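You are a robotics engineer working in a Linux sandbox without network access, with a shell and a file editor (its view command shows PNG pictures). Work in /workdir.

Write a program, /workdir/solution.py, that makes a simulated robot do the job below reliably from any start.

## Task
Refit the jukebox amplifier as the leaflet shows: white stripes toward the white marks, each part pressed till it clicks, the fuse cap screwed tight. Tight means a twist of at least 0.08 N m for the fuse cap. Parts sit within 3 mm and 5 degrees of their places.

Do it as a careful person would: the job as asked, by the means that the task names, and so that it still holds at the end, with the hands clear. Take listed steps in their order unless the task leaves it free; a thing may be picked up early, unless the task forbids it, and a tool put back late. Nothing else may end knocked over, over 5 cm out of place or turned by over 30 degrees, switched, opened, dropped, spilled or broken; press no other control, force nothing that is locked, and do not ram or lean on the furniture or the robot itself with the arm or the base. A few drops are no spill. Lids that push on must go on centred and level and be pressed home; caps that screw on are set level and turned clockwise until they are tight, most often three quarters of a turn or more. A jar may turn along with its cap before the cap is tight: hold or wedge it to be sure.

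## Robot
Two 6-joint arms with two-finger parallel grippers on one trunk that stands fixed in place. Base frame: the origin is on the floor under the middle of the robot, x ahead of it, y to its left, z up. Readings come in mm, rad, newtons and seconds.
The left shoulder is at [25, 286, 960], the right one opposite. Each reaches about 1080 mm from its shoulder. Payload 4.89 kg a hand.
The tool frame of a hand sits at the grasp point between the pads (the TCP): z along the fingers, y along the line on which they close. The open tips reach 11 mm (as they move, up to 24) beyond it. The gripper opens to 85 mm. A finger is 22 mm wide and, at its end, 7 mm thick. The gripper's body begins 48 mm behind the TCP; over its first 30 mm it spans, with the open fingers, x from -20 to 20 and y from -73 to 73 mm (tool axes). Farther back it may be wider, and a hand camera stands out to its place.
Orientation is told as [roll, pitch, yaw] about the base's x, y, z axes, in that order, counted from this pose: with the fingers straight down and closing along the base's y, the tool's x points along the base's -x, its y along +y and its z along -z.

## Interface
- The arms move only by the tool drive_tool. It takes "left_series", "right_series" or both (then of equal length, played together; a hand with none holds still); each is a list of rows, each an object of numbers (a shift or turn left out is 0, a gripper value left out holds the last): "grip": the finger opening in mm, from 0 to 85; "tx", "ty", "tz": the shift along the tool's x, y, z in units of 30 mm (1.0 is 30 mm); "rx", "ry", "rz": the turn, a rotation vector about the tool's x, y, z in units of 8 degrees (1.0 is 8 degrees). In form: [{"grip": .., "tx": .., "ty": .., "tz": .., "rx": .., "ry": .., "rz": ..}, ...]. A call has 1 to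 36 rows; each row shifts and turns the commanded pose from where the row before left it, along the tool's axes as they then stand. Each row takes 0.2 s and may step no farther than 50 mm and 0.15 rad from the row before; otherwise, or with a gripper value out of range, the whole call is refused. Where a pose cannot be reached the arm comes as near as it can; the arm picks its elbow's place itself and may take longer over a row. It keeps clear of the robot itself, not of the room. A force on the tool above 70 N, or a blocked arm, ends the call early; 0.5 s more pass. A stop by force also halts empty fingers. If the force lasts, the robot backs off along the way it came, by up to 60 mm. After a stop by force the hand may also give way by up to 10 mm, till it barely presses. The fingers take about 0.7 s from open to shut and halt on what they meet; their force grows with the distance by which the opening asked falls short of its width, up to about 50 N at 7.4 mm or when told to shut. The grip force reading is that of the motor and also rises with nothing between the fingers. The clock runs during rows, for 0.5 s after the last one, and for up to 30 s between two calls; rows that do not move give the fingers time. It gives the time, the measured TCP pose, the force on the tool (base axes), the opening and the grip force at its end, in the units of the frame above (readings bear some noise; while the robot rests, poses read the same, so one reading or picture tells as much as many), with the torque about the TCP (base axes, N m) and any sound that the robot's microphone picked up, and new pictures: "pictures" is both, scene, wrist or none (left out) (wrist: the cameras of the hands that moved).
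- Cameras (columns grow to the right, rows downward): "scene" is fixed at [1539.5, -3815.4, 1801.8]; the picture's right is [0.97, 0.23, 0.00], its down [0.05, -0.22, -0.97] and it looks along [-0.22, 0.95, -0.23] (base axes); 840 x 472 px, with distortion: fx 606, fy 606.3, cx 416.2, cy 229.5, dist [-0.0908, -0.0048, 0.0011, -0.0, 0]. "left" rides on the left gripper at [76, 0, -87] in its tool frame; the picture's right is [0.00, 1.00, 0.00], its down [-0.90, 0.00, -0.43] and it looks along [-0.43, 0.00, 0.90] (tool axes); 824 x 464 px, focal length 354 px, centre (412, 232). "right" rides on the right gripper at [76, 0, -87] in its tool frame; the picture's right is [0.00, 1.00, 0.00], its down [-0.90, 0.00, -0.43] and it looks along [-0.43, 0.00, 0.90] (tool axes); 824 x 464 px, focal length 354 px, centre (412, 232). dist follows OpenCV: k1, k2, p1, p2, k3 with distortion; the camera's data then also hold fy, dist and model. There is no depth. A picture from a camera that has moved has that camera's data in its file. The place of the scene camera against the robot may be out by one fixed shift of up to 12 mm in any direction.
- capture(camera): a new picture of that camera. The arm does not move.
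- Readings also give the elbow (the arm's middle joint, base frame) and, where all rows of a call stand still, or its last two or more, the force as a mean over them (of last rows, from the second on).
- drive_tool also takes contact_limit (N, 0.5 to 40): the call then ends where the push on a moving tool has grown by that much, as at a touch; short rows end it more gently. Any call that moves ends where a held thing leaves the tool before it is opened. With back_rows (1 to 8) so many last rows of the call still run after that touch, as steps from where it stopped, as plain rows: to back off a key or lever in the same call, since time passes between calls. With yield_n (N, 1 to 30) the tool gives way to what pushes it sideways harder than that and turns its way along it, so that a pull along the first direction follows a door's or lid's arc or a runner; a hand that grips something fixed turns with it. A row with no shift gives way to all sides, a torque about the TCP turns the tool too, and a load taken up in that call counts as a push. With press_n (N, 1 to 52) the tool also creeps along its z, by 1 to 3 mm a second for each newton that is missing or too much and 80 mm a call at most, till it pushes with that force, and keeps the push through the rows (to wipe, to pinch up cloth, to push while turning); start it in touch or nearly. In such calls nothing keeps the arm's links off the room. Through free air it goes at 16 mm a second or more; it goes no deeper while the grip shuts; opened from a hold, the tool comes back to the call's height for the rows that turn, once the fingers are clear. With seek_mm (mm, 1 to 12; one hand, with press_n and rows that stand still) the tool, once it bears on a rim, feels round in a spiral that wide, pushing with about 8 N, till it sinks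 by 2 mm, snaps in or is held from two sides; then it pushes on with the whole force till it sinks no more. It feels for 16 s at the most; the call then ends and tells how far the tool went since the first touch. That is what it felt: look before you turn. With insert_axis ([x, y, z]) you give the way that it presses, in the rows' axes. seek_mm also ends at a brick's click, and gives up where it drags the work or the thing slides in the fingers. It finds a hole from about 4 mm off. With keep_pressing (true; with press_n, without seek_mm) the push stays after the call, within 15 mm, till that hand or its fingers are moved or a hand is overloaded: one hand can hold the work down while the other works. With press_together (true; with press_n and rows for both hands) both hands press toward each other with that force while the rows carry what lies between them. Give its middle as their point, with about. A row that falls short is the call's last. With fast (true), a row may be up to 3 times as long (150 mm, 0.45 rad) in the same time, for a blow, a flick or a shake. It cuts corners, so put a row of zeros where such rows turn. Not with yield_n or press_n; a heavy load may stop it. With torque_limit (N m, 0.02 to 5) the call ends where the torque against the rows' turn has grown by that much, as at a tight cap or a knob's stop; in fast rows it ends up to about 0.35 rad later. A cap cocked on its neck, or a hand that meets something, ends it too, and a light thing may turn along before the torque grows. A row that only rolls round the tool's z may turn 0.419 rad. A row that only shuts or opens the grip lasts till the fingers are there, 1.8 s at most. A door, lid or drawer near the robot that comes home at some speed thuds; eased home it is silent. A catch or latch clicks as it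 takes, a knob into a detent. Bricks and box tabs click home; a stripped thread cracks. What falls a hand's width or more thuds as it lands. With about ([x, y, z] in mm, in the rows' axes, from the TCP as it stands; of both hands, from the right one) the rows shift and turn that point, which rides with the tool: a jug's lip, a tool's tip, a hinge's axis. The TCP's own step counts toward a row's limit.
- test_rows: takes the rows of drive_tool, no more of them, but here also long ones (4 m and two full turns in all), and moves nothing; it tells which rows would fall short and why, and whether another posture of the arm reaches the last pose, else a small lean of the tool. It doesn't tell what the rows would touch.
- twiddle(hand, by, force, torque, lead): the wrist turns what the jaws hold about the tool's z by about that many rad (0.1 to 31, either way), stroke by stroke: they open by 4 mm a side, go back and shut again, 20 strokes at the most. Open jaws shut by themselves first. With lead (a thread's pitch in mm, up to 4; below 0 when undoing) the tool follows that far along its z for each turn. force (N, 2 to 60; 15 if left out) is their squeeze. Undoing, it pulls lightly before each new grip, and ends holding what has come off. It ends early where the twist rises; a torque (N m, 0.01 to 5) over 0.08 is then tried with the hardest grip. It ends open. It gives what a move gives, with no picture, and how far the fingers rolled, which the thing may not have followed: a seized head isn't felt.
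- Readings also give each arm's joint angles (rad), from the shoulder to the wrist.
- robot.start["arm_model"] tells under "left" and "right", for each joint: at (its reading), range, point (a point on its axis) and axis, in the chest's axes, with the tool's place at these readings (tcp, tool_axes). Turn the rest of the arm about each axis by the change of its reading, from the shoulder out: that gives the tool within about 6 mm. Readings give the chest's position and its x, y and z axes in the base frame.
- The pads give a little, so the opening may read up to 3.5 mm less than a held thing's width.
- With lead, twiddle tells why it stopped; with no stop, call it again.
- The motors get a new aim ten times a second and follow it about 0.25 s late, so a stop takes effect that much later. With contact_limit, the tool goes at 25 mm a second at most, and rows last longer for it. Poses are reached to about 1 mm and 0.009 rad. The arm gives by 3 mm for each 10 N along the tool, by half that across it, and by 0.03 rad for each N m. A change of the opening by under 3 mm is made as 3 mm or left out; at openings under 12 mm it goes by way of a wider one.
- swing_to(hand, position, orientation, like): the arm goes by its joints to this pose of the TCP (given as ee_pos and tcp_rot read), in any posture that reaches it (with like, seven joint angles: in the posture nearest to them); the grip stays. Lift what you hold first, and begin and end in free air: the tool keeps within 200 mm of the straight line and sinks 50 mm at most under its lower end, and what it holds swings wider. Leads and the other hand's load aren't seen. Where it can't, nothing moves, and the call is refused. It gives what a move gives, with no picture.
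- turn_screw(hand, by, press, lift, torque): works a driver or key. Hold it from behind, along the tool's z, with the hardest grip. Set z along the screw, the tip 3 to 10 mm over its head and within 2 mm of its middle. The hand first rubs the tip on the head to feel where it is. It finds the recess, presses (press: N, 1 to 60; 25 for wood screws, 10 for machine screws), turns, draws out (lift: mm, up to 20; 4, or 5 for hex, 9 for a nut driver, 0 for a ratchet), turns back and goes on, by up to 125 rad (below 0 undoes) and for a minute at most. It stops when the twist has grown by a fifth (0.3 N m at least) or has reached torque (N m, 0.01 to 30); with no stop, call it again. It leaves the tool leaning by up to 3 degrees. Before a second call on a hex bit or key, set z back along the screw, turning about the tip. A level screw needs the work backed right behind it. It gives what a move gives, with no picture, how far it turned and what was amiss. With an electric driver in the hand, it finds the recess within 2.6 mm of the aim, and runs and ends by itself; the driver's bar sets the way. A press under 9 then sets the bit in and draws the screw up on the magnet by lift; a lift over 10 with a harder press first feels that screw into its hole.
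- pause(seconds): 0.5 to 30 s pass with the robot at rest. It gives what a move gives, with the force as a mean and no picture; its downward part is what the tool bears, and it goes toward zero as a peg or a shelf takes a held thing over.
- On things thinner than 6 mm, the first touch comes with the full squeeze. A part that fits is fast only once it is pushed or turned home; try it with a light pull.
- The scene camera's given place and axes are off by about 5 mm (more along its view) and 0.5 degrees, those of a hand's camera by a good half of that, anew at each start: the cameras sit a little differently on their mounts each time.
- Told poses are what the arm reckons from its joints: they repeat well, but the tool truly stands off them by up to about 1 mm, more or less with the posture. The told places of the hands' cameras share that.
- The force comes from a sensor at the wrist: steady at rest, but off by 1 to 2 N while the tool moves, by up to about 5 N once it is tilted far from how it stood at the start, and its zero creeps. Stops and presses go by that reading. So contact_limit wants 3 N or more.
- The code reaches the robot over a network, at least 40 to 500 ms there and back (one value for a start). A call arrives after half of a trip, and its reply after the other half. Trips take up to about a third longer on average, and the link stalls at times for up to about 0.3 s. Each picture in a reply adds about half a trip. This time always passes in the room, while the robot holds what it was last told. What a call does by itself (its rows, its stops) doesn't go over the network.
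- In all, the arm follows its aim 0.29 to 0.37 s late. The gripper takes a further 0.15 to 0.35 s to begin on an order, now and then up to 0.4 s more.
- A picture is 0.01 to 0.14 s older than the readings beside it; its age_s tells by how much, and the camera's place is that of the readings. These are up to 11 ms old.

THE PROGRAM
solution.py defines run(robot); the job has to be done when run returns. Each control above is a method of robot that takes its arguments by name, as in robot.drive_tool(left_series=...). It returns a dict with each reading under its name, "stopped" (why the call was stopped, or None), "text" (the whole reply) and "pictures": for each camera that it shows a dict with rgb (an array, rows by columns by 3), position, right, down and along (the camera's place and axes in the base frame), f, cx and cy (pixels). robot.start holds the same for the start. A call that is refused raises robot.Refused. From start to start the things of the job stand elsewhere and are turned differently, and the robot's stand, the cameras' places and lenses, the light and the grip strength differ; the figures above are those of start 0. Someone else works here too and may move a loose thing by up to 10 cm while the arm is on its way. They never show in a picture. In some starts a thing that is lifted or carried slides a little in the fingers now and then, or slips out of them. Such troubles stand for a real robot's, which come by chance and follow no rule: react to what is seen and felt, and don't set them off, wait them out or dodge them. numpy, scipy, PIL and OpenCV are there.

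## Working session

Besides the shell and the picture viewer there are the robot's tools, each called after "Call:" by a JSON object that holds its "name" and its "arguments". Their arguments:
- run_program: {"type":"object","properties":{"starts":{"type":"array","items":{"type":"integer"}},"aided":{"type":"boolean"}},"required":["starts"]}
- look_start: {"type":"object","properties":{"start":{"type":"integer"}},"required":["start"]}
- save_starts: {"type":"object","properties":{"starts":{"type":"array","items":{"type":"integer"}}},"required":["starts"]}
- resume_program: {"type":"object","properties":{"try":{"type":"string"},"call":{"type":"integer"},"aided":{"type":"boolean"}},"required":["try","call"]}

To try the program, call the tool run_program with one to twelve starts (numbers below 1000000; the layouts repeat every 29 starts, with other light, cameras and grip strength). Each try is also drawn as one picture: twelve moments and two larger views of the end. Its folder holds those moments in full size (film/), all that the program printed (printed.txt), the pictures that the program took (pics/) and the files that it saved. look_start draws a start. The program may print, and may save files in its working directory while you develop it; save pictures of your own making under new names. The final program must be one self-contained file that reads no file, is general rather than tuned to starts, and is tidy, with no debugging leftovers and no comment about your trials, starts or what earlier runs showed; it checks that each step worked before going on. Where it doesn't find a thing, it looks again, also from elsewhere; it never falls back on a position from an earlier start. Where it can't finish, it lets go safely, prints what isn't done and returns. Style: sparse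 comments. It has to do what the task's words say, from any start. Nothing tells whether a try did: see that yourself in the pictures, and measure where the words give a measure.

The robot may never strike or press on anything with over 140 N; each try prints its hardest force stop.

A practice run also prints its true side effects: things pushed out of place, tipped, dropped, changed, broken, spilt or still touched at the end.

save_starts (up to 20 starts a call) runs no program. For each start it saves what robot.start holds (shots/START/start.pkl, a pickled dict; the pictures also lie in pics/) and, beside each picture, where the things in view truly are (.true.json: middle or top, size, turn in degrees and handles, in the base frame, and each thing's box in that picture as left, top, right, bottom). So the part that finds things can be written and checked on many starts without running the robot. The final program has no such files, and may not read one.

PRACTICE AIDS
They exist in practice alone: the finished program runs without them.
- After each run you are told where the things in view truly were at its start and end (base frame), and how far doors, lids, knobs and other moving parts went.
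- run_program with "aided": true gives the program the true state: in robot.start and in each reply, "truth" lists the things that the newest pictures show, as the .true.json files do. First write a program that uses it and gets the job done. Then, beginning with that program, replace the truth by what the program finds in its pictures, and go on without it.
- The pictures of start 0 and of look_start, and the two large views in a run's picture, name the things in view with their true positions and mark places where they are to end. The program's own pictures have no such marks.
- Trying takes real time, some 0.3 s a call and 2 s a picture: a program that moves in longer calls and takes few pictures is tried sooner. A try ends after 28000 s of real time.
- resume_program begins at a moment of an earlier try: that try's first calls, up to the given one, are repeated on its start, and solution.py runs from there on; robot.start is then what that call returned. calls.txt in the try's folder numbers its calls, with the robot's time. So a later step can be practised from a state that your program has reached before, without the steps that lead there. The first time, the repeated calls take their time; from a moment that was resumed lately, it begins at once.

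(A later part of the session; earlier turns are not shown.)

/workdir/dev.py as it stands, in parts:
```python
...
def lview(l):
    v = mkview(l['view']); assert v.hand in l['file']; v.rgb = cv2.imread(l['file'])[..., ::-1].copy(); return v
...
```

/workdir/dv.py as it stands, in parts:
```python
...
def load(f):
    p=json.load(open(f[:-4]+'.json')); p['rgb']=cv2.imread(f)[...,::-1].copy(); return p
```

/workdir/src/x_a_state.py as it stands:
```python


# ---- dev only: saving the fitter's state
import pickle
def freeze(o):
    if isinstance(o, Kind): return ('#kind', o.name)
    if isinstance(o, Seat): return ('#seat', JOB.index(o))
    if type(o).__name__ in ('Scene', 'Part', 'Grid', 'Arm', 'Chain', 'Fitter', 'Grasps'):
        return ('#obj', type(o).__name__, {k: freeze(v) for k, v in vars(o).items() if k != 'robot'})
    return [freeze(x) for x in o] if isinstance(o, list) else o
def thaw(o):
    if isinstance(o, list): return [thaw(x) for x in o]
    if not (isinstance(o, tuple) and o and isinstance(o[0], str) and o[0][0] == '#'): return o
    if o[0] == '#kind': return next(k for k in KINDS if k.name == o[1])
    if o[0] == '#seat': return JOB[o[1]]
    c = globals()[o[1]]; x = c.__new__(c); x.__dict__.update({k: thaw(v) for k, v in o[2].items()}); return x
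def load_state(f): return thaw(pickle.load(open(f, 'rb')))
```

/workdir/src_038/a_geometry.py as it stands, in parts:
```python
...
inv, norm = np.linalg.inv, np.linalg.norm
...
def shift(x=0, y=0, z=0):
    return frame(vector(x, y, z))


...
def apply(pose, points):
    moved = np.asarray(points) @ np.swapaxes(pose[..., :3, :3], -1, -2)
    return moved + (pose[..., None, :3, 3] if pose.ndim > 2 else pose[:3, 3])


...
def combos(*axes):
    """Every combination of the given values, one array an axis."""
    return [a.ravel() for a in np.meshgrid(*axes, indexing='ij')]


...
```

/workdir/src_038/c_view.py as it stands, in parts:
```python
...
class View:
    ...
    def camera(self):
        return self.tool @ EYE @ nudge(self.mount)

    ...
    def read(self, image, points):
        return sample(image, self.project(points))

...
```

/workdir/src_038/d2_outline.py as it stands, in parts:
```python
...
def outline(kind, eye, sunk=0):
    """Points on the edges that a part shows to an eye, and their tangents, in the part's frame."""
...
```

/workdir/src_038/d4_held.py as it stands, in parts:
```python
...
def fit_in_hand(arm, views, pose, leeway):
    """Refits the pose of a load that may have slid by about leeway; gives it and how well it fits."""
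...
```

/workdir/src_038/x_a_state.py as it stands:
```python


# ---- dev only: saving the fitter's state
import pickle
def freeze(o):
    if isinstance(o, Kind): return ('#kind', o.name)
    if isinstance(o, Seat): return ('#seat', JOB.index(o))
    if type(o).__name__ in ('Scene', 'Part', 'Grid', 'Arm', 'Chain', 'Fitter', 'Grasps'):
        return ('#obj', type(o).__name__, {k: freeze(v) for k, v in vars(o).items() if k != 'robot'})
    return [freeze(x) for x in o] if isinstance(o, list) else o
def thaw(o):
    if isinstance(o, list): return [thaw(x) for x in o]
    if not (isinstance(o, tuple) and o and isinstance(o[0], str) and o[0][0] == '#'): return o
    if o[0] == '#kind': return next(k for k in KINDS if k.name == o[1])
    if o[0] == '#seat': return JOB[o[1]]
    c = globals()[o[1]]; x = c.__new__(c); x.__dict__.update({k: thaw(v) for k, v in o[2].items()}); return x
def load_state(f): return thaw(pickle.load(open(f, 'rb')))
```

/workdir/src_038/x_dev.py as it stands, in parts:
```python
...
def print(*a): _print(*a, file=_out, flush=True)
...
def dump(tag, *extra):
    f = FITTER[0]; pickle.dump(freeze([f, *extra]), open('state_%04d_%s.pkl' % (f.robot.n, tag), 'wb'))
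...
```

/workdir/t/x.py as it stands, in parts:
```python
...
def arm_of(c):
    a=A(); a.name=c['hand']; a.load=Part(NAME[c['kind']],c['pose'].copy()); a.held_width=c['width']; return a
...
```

View /workdir/view/m.png

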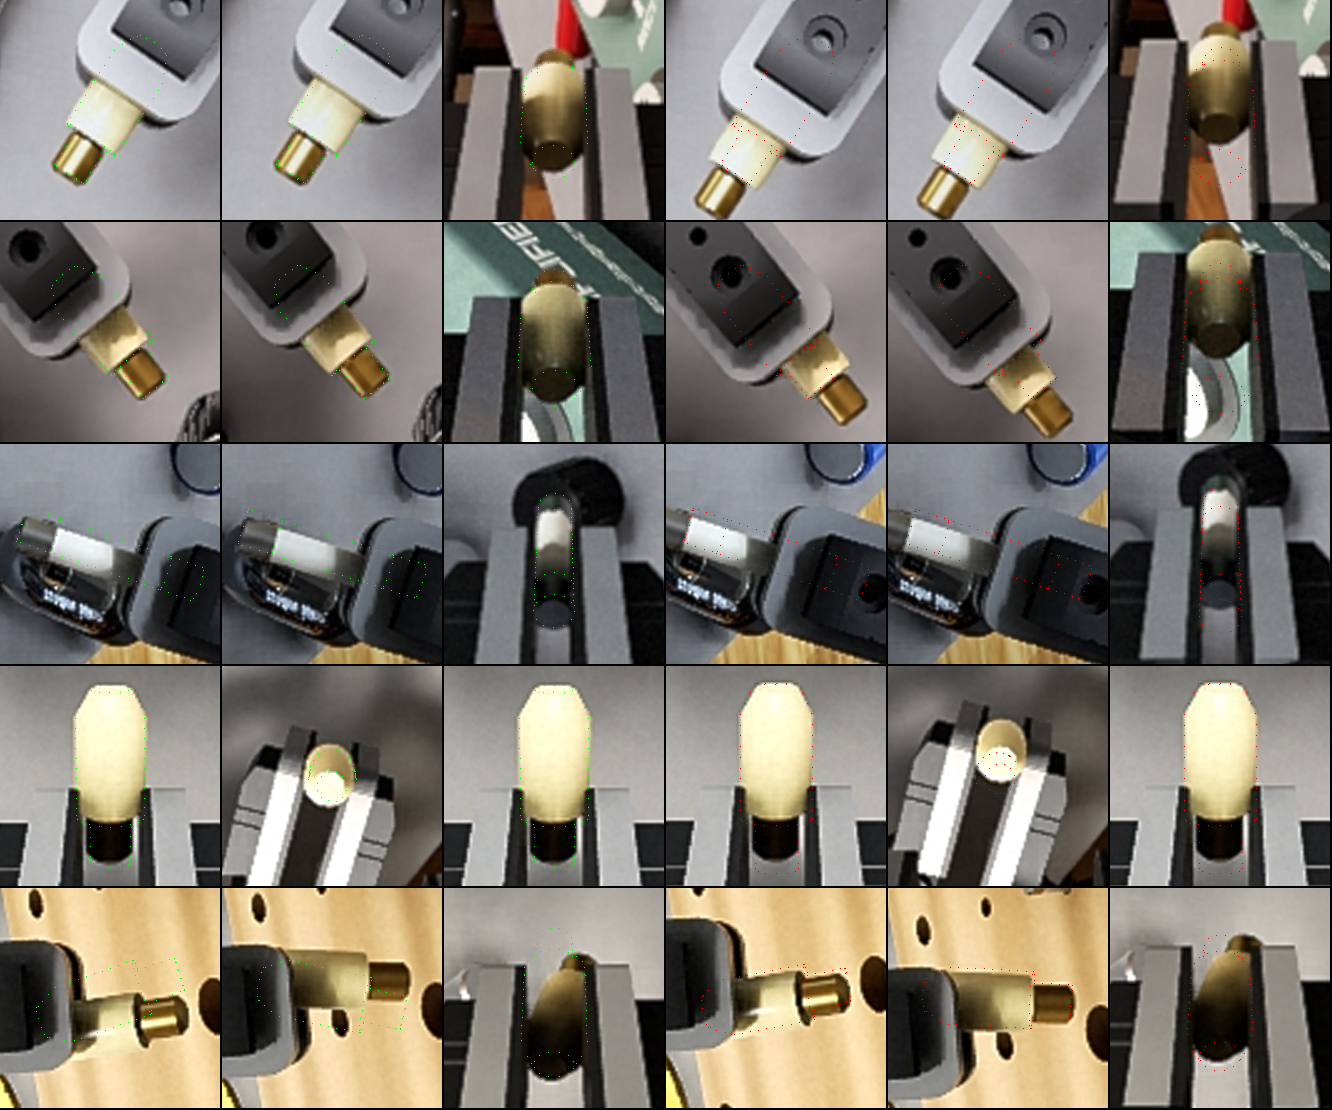

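```bash
cd /workdir && cat > t/z.py <<'E'
from t.x import *
import dev
C=pickle.load(open('data/held.pkl','rb')); part=int(sys.argv[1]); out={}
def count(a,V,pose):
    n=0
    for v in V:
        P=v.tools[a.name]@pose; pts,_=outline(a.load.kind,apply(inv(P),v.camera[:3,3])); n+=(v.read(v.clear,apply(P,pts))>.99).sum()
    return n
for i,c in list(enumerate(C))[part::2]:
    V=[lview(g) for g in c['G']]; a=arm_of(c); R=[]
    p,s=fit_in_hand(a,V,a.load.pose,2.8); R.append((p,s,count(a,V,p)))
    for st in shift(*combos((-6,0,6),(0,),(-6,0,6)))@a.load.pose:
        p,s=fit_in_hand(a,V,st,3.5); R.append((p,s,count(a,V,p)))
    for rule in (lambda r:r[1],lambda r:(r[1]-.2)*r[2]):
        p=max(R[1:10],key=rule)[0]; p,s=fit_in_hand(a,V,p,1.5); R.append((p,s,count(a,V,p)))
    out[i]=R
pickle.dump(out,open('data/heldfit%d.pkl'%part,'wb'))
E
time (./py t/z.py 0 & ./py t/z.py 1; wait)
```

```text
real	3m33.366s
user	6m53.065s
sys	0m2.143s
```

```bash
cd /workdir && cat > t/z2.py <<'E'
from t.x import *
C=pickle.load(open('data/held.pkl','rb')); F={}
for k in (0,1): F.update(pickle.load(open('data/heldfit%d.pkl'%k,'rb')))
def E(c,p): e,t=err(c,p); return norm(e),t
ev=lambda r:(r[1]-.2)*r[2]
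rules={'prior':None,'near':lambda R:R[0],'old':lambda R:R[10] if R[10][1]>R[0][1]+.04 else R[0]}
for f in (1.05,1.15,1.3): rules['ev%.2f'%f]=lambda R,f=f:R[11] if ev(R[11])>f*ev(R[0]) else R[0]
rules['both']=lambda R:R[11] if ev(R[11])>1.1*ev(R[0]) and R[11][1]>R[0][1]+.04 else R[0]
for name,rule in rules.items():
    e=np.array([E(c,rule(F[i])[0] if rule else c['pose']) for i,c in enumerate(C)])
    print(name,'rms %.2f'%np.sqrt((e[:,0]**2).mean()),'>2.5:',(e[:,0]>2.5).sum(),'>4:',(e[:,0]>4).sum(),'tilt>4:',(e[:,1]>4).sum())
for i,c in enumerate(C):
    R=F[i]; a,b=E(c,R[0][0]),E(c,R[11][0]); ch=E(c,rules['both'](R)[0])
    if ch[0]>2.8 or ch[1]>5 or a[0]>2.8: print(c['run'],c['n'],c['tag'][:4],c['kind'],'prior %.1f/%.0f'%E(c,c['pose']),'near %.1f/%.0f %.2f %d'%(*a,*R[0][1:]),'far %.1f/%.0f %.2f %d'%(*b,*R[11][1:]),'FAR' if rules['both'](R) is R[11] else '')
E
./py t/z2.py
```

```text
prior rms 1.71 >2.5: 52 >4: 24 tilt>4: 13
near rms 1.58 >2.5: 38 >4: 14 tilt>4: 14
old rms 1.73 >2.5: 43 >4: 24 tilt>4: 19
ev1.05 rms 1.90 >2.5: 43 >4: 21 tilt>4: 18
ev1.15 rms 1.86 >2.5: 40 >4: 20 tilt>4: 18
ev1.30 rms 1.75 >2.5: 36 >4: 16 tilt>4: 17
both rms 1.59 >2.5: 33 >4: 15 tilt>4: 17
033_start1 304 hand small valve prior 1.1/2 near 3.6/2 0.57 169 far 4.6/3 0.58 170 
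033_start11 279 hand small valve prior 2.6/2 near 1.9/1 0.56 73 far 7.6/6 0.63 113 FAR
033_start11 290 insp small valve prior 4.9/4 near 8.1/3 0.31 238 far 1.2/3 0.41 259 FAR
033_start11 388 hand small valve prior 2.6/2 near 3.3/4 0.42 178 far 3.3/4 0.42 178 
033_start11 399 hand small valve prior 4.1/27 near 3.7/27 0.35 167 far 9.7/25 0.43 201 FAR
033_start15 154 hand pilot bulb prior 0.5/1 near 0.5/1 0.00 12 far 5.7/0 0.24 28 FAR
033_start15 160 hand pilot bulb prior 6.2/0 near 6.2/0 0.00 0 far 10.5/0 0.00 0 
033_start15 173 insp pilot bulb prior 6.0/1 near 3.6/1 0.40 97 far 0.9/1 0.63 96 FAR
033_start15 250 hand pilot bulb prior 0.8/1 near 0.8/1 0.00 8 far 8.2/1 0.58 25 FAR
033_start19 58 hand pilot bulb prior 0.5/4 near 1.0/4 0.61 36 far 3.0/11 0.71 39 FAR
033_start19 69 insp pilot bulb prior 3.1/3 near 4.1/3 0.25 102 far 0.9/2 0.65 95 FAR
033_start19 400 hand small valve prior 2.2/0 near 3.5/1 0.72 108 far 3.5/1 0.72 108 
033_start5 215 insp fuse cap prior 0.9/0 near 5.5/0 0.47 166 far 8.1/1 0.47 183 
033_start6 242 insp fuse cap prior 1.9/1 near 3.7/0 0.49 253 far 1.8/0 0.55 236 FAR
033_start8 56 hand pilot bulb prior 0.8/0 near 0.8/0 0.00 6 far 5.7/3 0.38 22 FAR
033_start8 73 hand pilot bulb prior 5.7/0 near 9.3/1 0.56 34 far 14.4/3 0.50 55 
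034_start11 176 insp fuse prior 6.1/0 near 5.3/0 0.70 70 far 0.4/1 0.73 81 
034_start11 194 insp fuse prior 4.8/1 near 5.1/1 0.61 74 far 0.9/1 0.70 92 FAR
034_start11 275 hand lamp cover prior 4.2/3 near 4.6/7 0.75 77 far 4.4/8 0.73 76 
034_start11 464 hand small valve prior 2.4/3 near 2.9/2 0.33 191 far 0.9/0 0.42 188 FAR
034_start11 476 hand small valve prior 11.0/0 near 10.8/1 0.35 166 far 2.8/2 0.55 135 FAR
034_start11 480 hand small valve prior 3.0/1 near 3.1/2 0.47 130 far 2.0/0 0.46 141 
034_start11 855 hand output valve prior 2.8/2 near 3.7/0 0.60 227 far 3.7/0 0.60 226 
034_start11 949 hand tall valve prior 1.1/3 near 3.5/5 0.61 163 far 3.9/5 0.61 159 
034_start11 1029 hand tall valve prior 1.0/1 near 1.7/1 0.45 268 far 5.4/1 0.53 284 FAR
034_start15 805 hand output valve prior 7.6/1 near 7.8/0 0.54 249 far 1.6/1 0.75 250 FAR
034_start3 367 hand small valve prior 1.5/0 near 2.9/1 0.73 118 far 3.7/0 0.70 122 
038_start14 164 insp fuse prior 6.2/0 near 5.4/0 0.65 81 far 0.3/0 0.74 97 FAR
038_start24 61 hand pilot bulb prior 1.4/5 near 0.2/5 0.73 26 far 5.6/13 0.84 26 FAR
038_start24 72 hand pilot bulb prior 5.5/13 near 2.9/15 0.75 44 far 2.2/14 0.78 44 
038_start24 83 hand pilot bulb prior 3.0/13 near 4.2/13 0.65 36 far 2.2/12 0.68 43 
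038_start24 94 insp pilot bulb prior 5.9/16 near 4.0/16 0.24 115 far 1.7/13 0.54 103 FAR
038_start24 103 hand pilot bulb prior 1.4/13 near 1.4/13 0.00 8 far 15.2/12 0.35 65 FAR
038_start3 89 insp pilot bulb prior 8.0/0 near 10.4/0 0.54 33 far 0.6/0 0.65 87 FAR
038_start39 332 hand small valve prior 1.1/0 near 3.1/1 0.48 120 far 1.7/4 0.51 105 
038_start41 90 insp pilot bulb prior 8.3/1 near 9.9/3 0.59 27 far 2.0/1 0.73 83 FAR
038_start42 511 hand valve shield prior 2.3/1 near 1.1/0 0.52 272 far 4.3/0 0.57 285 FAR
038_start52 103 hand pilot bulb prior 0.8/0 near 3.6/1 0.77 22 far 4.4/1 0.77 22 
```

```bash
cd /workdir && ls src t && wc -l src/*
```

```text
src:
a_geometry.py
b_model.py
c_view.py
d1_chassis.py
d2_outline.py
d3_scene.py
d4_held.py
e_motion.py
f_plans.py
g_job.py
x_a_state.py
x_dev.py

t:
a.py
b.py
c.py
d.py
e.py
f.py
g.py
gt.py
h.py
i.py
j.py
k.py
l.py
m.py
n.py
o.py
p.py
q.py
r.py
s.py
u.py
v.py
w.py
x.py
y.py
z.py
z2.py
   169 src/a_geometry.py
   188 src/b_model.py
   178 src/c_view.py
    74 src/d1_chassis.py
   136 src/d2_outline.py
   255 src/d3_scene.py
   109 src/d4_held.py
   221 src/e_motion.py
   313 src/f_plans.py
   426 src/g_job.py
    17 src/x_a_state.py
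   111 src/x_dev.py
  2197 total
```

```bash
cd /workdir && cat src/d2_outline.py src/d4_held.py
```

```text
# ---------------------------------------------------------------- fitting a part's outline

def shows(kind, points, eye):
    """Which points of a part the part itself does not hide from the eye."""
    ray = points[:, None] + unit(eye - points)[:, None] * np.geomspace(1.5, 100, 14)[:, None]
    within = (ray[..., 2] > kind.pins + 0.1) & (ray[..., 2] < kind.length - 0.1)
    return ~(within & (norm(ray[..., :2], axis=-1) < kind.radius(ray[..., 2]) - 0.25)).any(1)


def outline(kind, eye, sunk=0):
    """Points on the edges that a part shows to an eye, and their tangents, in the part's frame."""
    z = np.arange(kind.pins + 0.75, kind.length, 1.5)
    r, flare = kind.radius(z), (kind.radius(z + 0.2) - kind.radius(z - 0.2)) / 0.4
    cosine = (r + flare * (eye[2] - z)) / max(np.hypot(*eye[:2]), 1e-3)
    z, r, flare, cosine = (np.tile(a[np.abs(cosine) < 1], 2) for a in (z, r, flare, cosine))
    a = np.arctan2(eye[1], eye[0]) + np.arccos(cosine) * np.repeat([1, -1], len(z) // 2)
    points, tangents = [vector(r * np.cos(a), r * np.sin(a), z)], [vector(flare * np.cos(a), flare * np.sin(a), 1)]
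    rims = [(z, kind.width(z - 0.01, z + 0.01) / 2) for z in {kind.pins, *(end for end, _ in kind.zones)}]
    for z, r in rims + list(kind.rings):
        a = circle(int(4 * r))
        points.append(vector(r * np.cos(a), r * np.sin(a), z))
        tangents.append(vector(-np.sin(a), np.cos(a), 0))
    points, tangents = np.vstack(points), np.vstack(tangents)
    inner = (norm(points[:, :2], axis=1) < kind.radius(points[:, 2]) - 1) & (points[:, 2] % kind.length > 0)
    shown = (shows(kind, points, eye) | inner & (points[:, :2] @ eye[:2] > 0)) & (points[:, 2] >= sunk)
    return points[shown], tangents[shown]


def edges_across(view, pixels, normals, offsets):
    """From 0 to 1: how sharp an edge the picture has at each offset along each normal, and square to it."""
    spots = pixels[:, None] + normals[:, None] * offsets[:, None]
    across, along = (norm((sample(view.tone, spots + step) - sample(view.tone, spots - step)) * [0.5, 0.35, 0.35], axis=-1)
                     for step in (normals[:, None], normals[:, None, ::-1] * [1, -1]))
    strength = np.maximum(across - 0.7 * along, 0)
    crest = (strength / (ndimage.maximum_filter1d(strength, 7) + 1e-6)) ** 4
    return crest * strength ** 2 / (strength ** 2 + 0.04 ** 2) * sample(view.clear, spots)


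def fit_outline(kind, views, place, spread, sunk=0):
    """The x, within about spread of 0, for which the part at place(x, view) best fits the edges, and the fit, 0 to 1."""
    spread = np.asarray(spread, float)
    x, score, offsets = 0 * spread, 0, np.arange(-30, 30.1, 0.5)
    random = np.random.default_rng(0)
    for width in (1.0, 0.3):
        profiles, levers = [], []
        for view in views:
            pose = place(x, view)
            points, tangents = outline(kind, apply(inv(pose), view.camera[:3, 3]), sunk)
            pixels = view.project(apply(pose, points))
            normals = unit(view.project(apply(pose, points + 0.1 * tangents)) - pixels)[:, ::-1] * [1, -1]
            shown = sample(view.clear, pixels) > 0.99
            moved = [view.project(apply(place(x + step, view), points)) - pixels for step in np.diag(spread / 10)]
            profiles.append(edges_across(view, pixels[shown], normals[shown], offsets))
            levers.append(10 * (np.array(moved) * normals).sum(-1).T[shown])
        profiles, levers = np.vstack(profiles), np.vstack(levers)
        if len(levers) < 20:
            return x, 0
        rows, best, scatter = np.arange(len(levers)), 0 * x, width * np.eye(len(x))
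        for _ in range(8):
            soft = ndimage.gaussian_filter1d(profiles, 0.7 + 0.5 * np.sqrt(((levers @ scatter) ** 2).sum(1).mean()))
            tries = np.vstack([best, best + random.normal(size=(300, len(x))) @ scatter.T])
            at = np.clip(np.rint(2 * tries @ levers.T).astype(int) + 60, 0, 120)
            gain = soft[rows, at].mean(1) / soft.max(1).mean() - 0.02 * ((tries + x / spread) ** 2).sum(1)
            elite = tries[np.argsort(-gain)[:25]]
            best, scatter = elite[:8].mean(0), np.linalg.cholesky(1.3 * np.cov(elite.T) + 1e-6 * np.eye(len(x)))
        at = np.clip(np.rint(2 * levers @ best).astype(int) + 60, 0, 120)
        x, score = x + best * spread, ndimage.maximum_filter1d(profiles, 3)[rows, at].mean()
    return x, score


def fit_part(kind, views, pose, spread, sunk=0):
    """Refits a pose; spread is how far off it may be across and along the part, in tilt, and in height."""
    middle = shift(z=kind.length / 2)
    centre, (aside, tilt, height) = pose @ middle, spread

    def place(x, _=None):
        return shift(*x[:3]) @ centre @ turn(x[3], x[4], 0) @ inv(middle)

    x, score = fit_outline(kind, views, place, [aside, aside, height, tilt, tilt], sunk)
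    return place(x), score


def streaks(view, pose):
    """From -1 to 1: how far the picture is streaked lengthwise at a part's foot, as by pins."""
    across = unit(np.cross(pose[:3, 2], view.camera[:3, 3] - pose[:3, 3]))
    points = pose[:3, 3] + np.arange(-1, 9, 0.5)[:, None] * pose[:3, 2] + np.arange(-7, 7, 0.5)[:, None, None] * across
    along, aside = np.square(slope(view.read(view.tone, points)[..., 0]))
    return np.mean((aside - along) / (aside + along + 0.02 ** 2))


def right_way_round(kind, views, pose):
    """Above 0 if the pins, or the opening, show at the end where they should."""
    if kind is SMALL:
        return 4 * np.mean([streaks(view, pose) - streaks(view, Part(kind, pose).turned_over()) for view in views])
    if not kind.dark:
        return 0
    lights = []
    for z in (kind.dark[0], kind.length - kind.dark[0]):
        outward = np.sign(2 * z - kind.length)
        ring = apply(pose, kind.dark[1] * vector(np.cos(circle(16)), np.sin(circle(16)), 0) + z * UP)
        facing = [outward * unit(view.camera[:3, 3] - ring.mean(0)) @ pose[:3, 2] for view in views]
        if max(facing) < 0.15:
            return 0
        view = views[np.argmax(facing)]
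        lights.append(np.percentile(view.read(view.tone, ring)[:, 0], 25))
    return np.tanh(2 * (lights[1] - lights[0]))


def likeness(tone, material):
    middle, spread = np.float32(MATERIALS[material])
    off = np.square((tone - middle) / spread) @ np.float32([1, 1, 1])
    return np.exp(-off * off / 4)


def colour_match(part, views):
    """From 0 to 1: how well the pictures show the part's materials where they belong."""
    kind = part.kind
    side = np.arange(kind.pins + 1, kind.length, 2)
    lid = np.arange(4, kind.girth - 2, 1.5) if kind.flat else side[:0]
    z, r, up = np.r_[side, 0 * lid + kind.length], np.r_[kind.radius(side), lid], np.r_[0 * side, 0 * lid + 1]
    k, angle = combos(np.arange(len(z)), circle(16))
    z, out, up = z[k], vector(np.cos(angle), np.sin(angle), 0), up[k, None]
    points, normals = r[k, None] * out + z[:, None] * UP, (1 - up) * out + up * UP
    zone = kind.zone(z)
    sums, weights = 0, 0
    for view in views:
        eye, pixels = apply(inv(part.pose), view.camera[:3, 3]), view.project(apply(part.pose, points))
        facing = (normals * unit(eye - points)).sum(1)
        weight = np.maximum(facing, 0) ** 2 * shows(kind, points, eye) * sample(view.clear, pixels)
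        tone = sample(view.tone, pixels) - np.outer(sample(view.table_light, np.minimum(pixels / 8, [102, 57])), [1, 0, 0])
        like = np.choose(zone, [likeness(tone, material) for _, material in kind.zones])
        sums, weights = sums + np.bincount(zone, weight * like), weights + np.bincount(zone, weight)
    seen = weights > 0.15 * weights.max()
    return np.exp(np.mean(np.log((sums[seen] + 0.5) / (weights[seen] + 1)))) if seen.any() else 0.5


# ---------------------------------------------------------------- a part in the hand

def centred(pose, kind, width):
    """A part's pose in the tool frame, as the shutting fingers leave it."""
    middle = shift(z=kind.length / 2)
    axis = pose[:3, 2]
    settled = unit(axis * ([0, 1, 0] if abs(axis[1]) > 0.8 else [1, 0, 1]))
    return frame((pose @ middle)[:3, 3] * [1, 0, 1], (turn(*np.cross(axis, settled)) @ pose)[:3, :3]) @ inv(middle)


def fit_in_hand(arm, views, pose, leeway):
    """Refits the pose of a load that may have slid by about leeway; gives it and how well it fits."""
    pivot = frame(Part(arm.load.kind, pose).centre)

    def in_hand(x):
        return shift(*x[:3]) @ pivot @ turn(*x[3:6]) @ inv(pivot) @ pose

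    def place(x, view):
        return shift(*x[6:] * (view.hand != arm.name)) @ view.tools[arm.name] @ in_hand(x)

    x, score = fit_outline(arm.load.kind, views, place, [leeway, 0.3, leeway, 0.01, leeway / 40, 0.01, 1, 1, 1])
    return in_hand(x), score


def search_in_hand(arm, views):
    starts = shift(*combos((-6, 0, 6), (0,), (-6, 0, 6))) @ arm.load.pose
    pose, _ = max((fit_in_hand(arm, views, start, 3.5) for start in starts), key=lambda fit: fit[1])
    return fit_in_hand(arm, views, pose, 1.5)


def fit_held(arm, views):
    """Brings the pose of an arm's load up to date, and tells how well it fits; 0 if it is hidden."""
    near = fit_in_hand(arm, views, arm.load.pose, 2.8)
    if not near[1]:
        return 0
    far = search_in_hand(arm, views)
    arm.load.pose, score = far if far[1] > near[1] + 0.04 else near
    return score


def has_slid(arm, view):
    """Whether the hand's own camera shows its load clearly better somewhere else."""
    (pose, there), (_, here) = search_in_hand(arm, [view]), fit_in_hand(arm, [view], arm.load.pose, 1)
    sight = unit(arm.load.centre - EYE[:3, 3])
    across = norm(np.cross(Part(arm.load.kind, pose).centre - arm.load.centre, sight))
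    return here > 0 and there > here + 0.1 and across > 2


def base_band(view, pose, x, y):
    """The brightness of a keyed part's base at places (x, y) in its frame."""
    points = vector(x, y, 0)[:, None] + np.arange(14, 25)[:, None] * UP
    return np.median(view.read(np.float32(view.rgb.mean(2)), apply(pose, points)), axis=1)


def round_base(view, pose, angles):
    return np.log(base_band(view, pose, 16.8 * np.cos(angles), 16.8 * np.sin(angles)) + 12)


def facing_camera(arm, view):
    """The load's frame, turned toward the camera and centred between the edges of its base; and that turn."""
    held = view.tools[arm.name] @ arm.load.pose
    facing = np.arctan2(*apply(inv(held), view.camera[:3, 3])[1::-1])
    held, across = held @ turn(z=facing), np.arange(-22, 22, 0.1)
    edge = np.abs(ndimage.gaussian_filter1d(base_band(view, held, 0, across), 3, order=1))
    middle, half = combos(np.arange(-4, 4, 0.05), np.arange(15.6, 16.7, 0.1))
    middle = middle[(np.interp(middle - half, across, edge) * np.interp(middle + half, across, edge)).argmax()]
    return held @ shift(y=middle), facing


def find_stripe(arm, views):
    """The azimuth of the load's stripe. Glints stay put from view to view as it rolls, and the stripe does not."""
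    angles = np.arange(-55, 56) * DEG
    poses, facing = zip(*[facing_camera(arm, view) for view in views])
    light = np.array([round_base(view, pose, angles) for view, pose in zip(views, poses)])
    rise = ndimage.uniform_filter1d(light - np.median(light, axis=0), 13) * np.cos(angles)
    k, i = np.unravel_index(rise.argmax(), rise.shape)
    return facing[k] + angles[i]


def centre_stripe(view, pose):
    """The azimuth of the middle of a stripe that lies near the x of a pose, by its two sharp edges; or None."""
    angles = np.arange(-36, 36.1, 0.25) * DEG
    light = round_base(view, pose, angles)
    step = np.exp(light[12:]) - np.exp(light[:-12])
    first, width = combos(np.arange(len(step) - 88), np.arange(48, 88))
    k = (np.sqrt(np.maximum(step[first], 0) * np.maximum(-step[first + width], 0))).argmax()
    rise, fall = first[k] + 6, first[k] + width[k] + 6
    shown = light[rise + 8:fall - 8].mean() - light[[rise - 6, fall + 6]].min() > 0.5
    return (angles[rise] + angles[fall]) / 2 if shown else None


def seated_stripe(part, view):
    """The same for a part in its socket."""
    x, y, z = unit(apply(inv(part.pose), view.camera[:3, 3]) - [16, 0, 19])
    if z > np.cos(15 * DEG) or abs(np.arctan2(y, x)) > 55 * DEG:
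        return None
    offset, _ = fit_outline(part.kind, [view], lambda x, _: shift(*x) @ part.pose, [0.6, 0.6, 0.5])
    return centre_stripe(view, shift(*offset) @ part.pose)


def socket_offset(view, chassis):
    """How far the sockets, as a view shows them, stand from where they are thought to be."""
    offsets = []
    for place, pixel in sight_sockets(view, chassis, 4):
        point, ray = apply(chassis, place), view.camera[:3, :3] @ [*(pixel - view.centre) / view.focal, 1]
        offsets.append((view.camera[:3, 3] + ray * (point[2] - view.camera[2, 3]) / ray[2] - point)[:2])
    return np.median(offsets, axis=0) if offsets else 0
```

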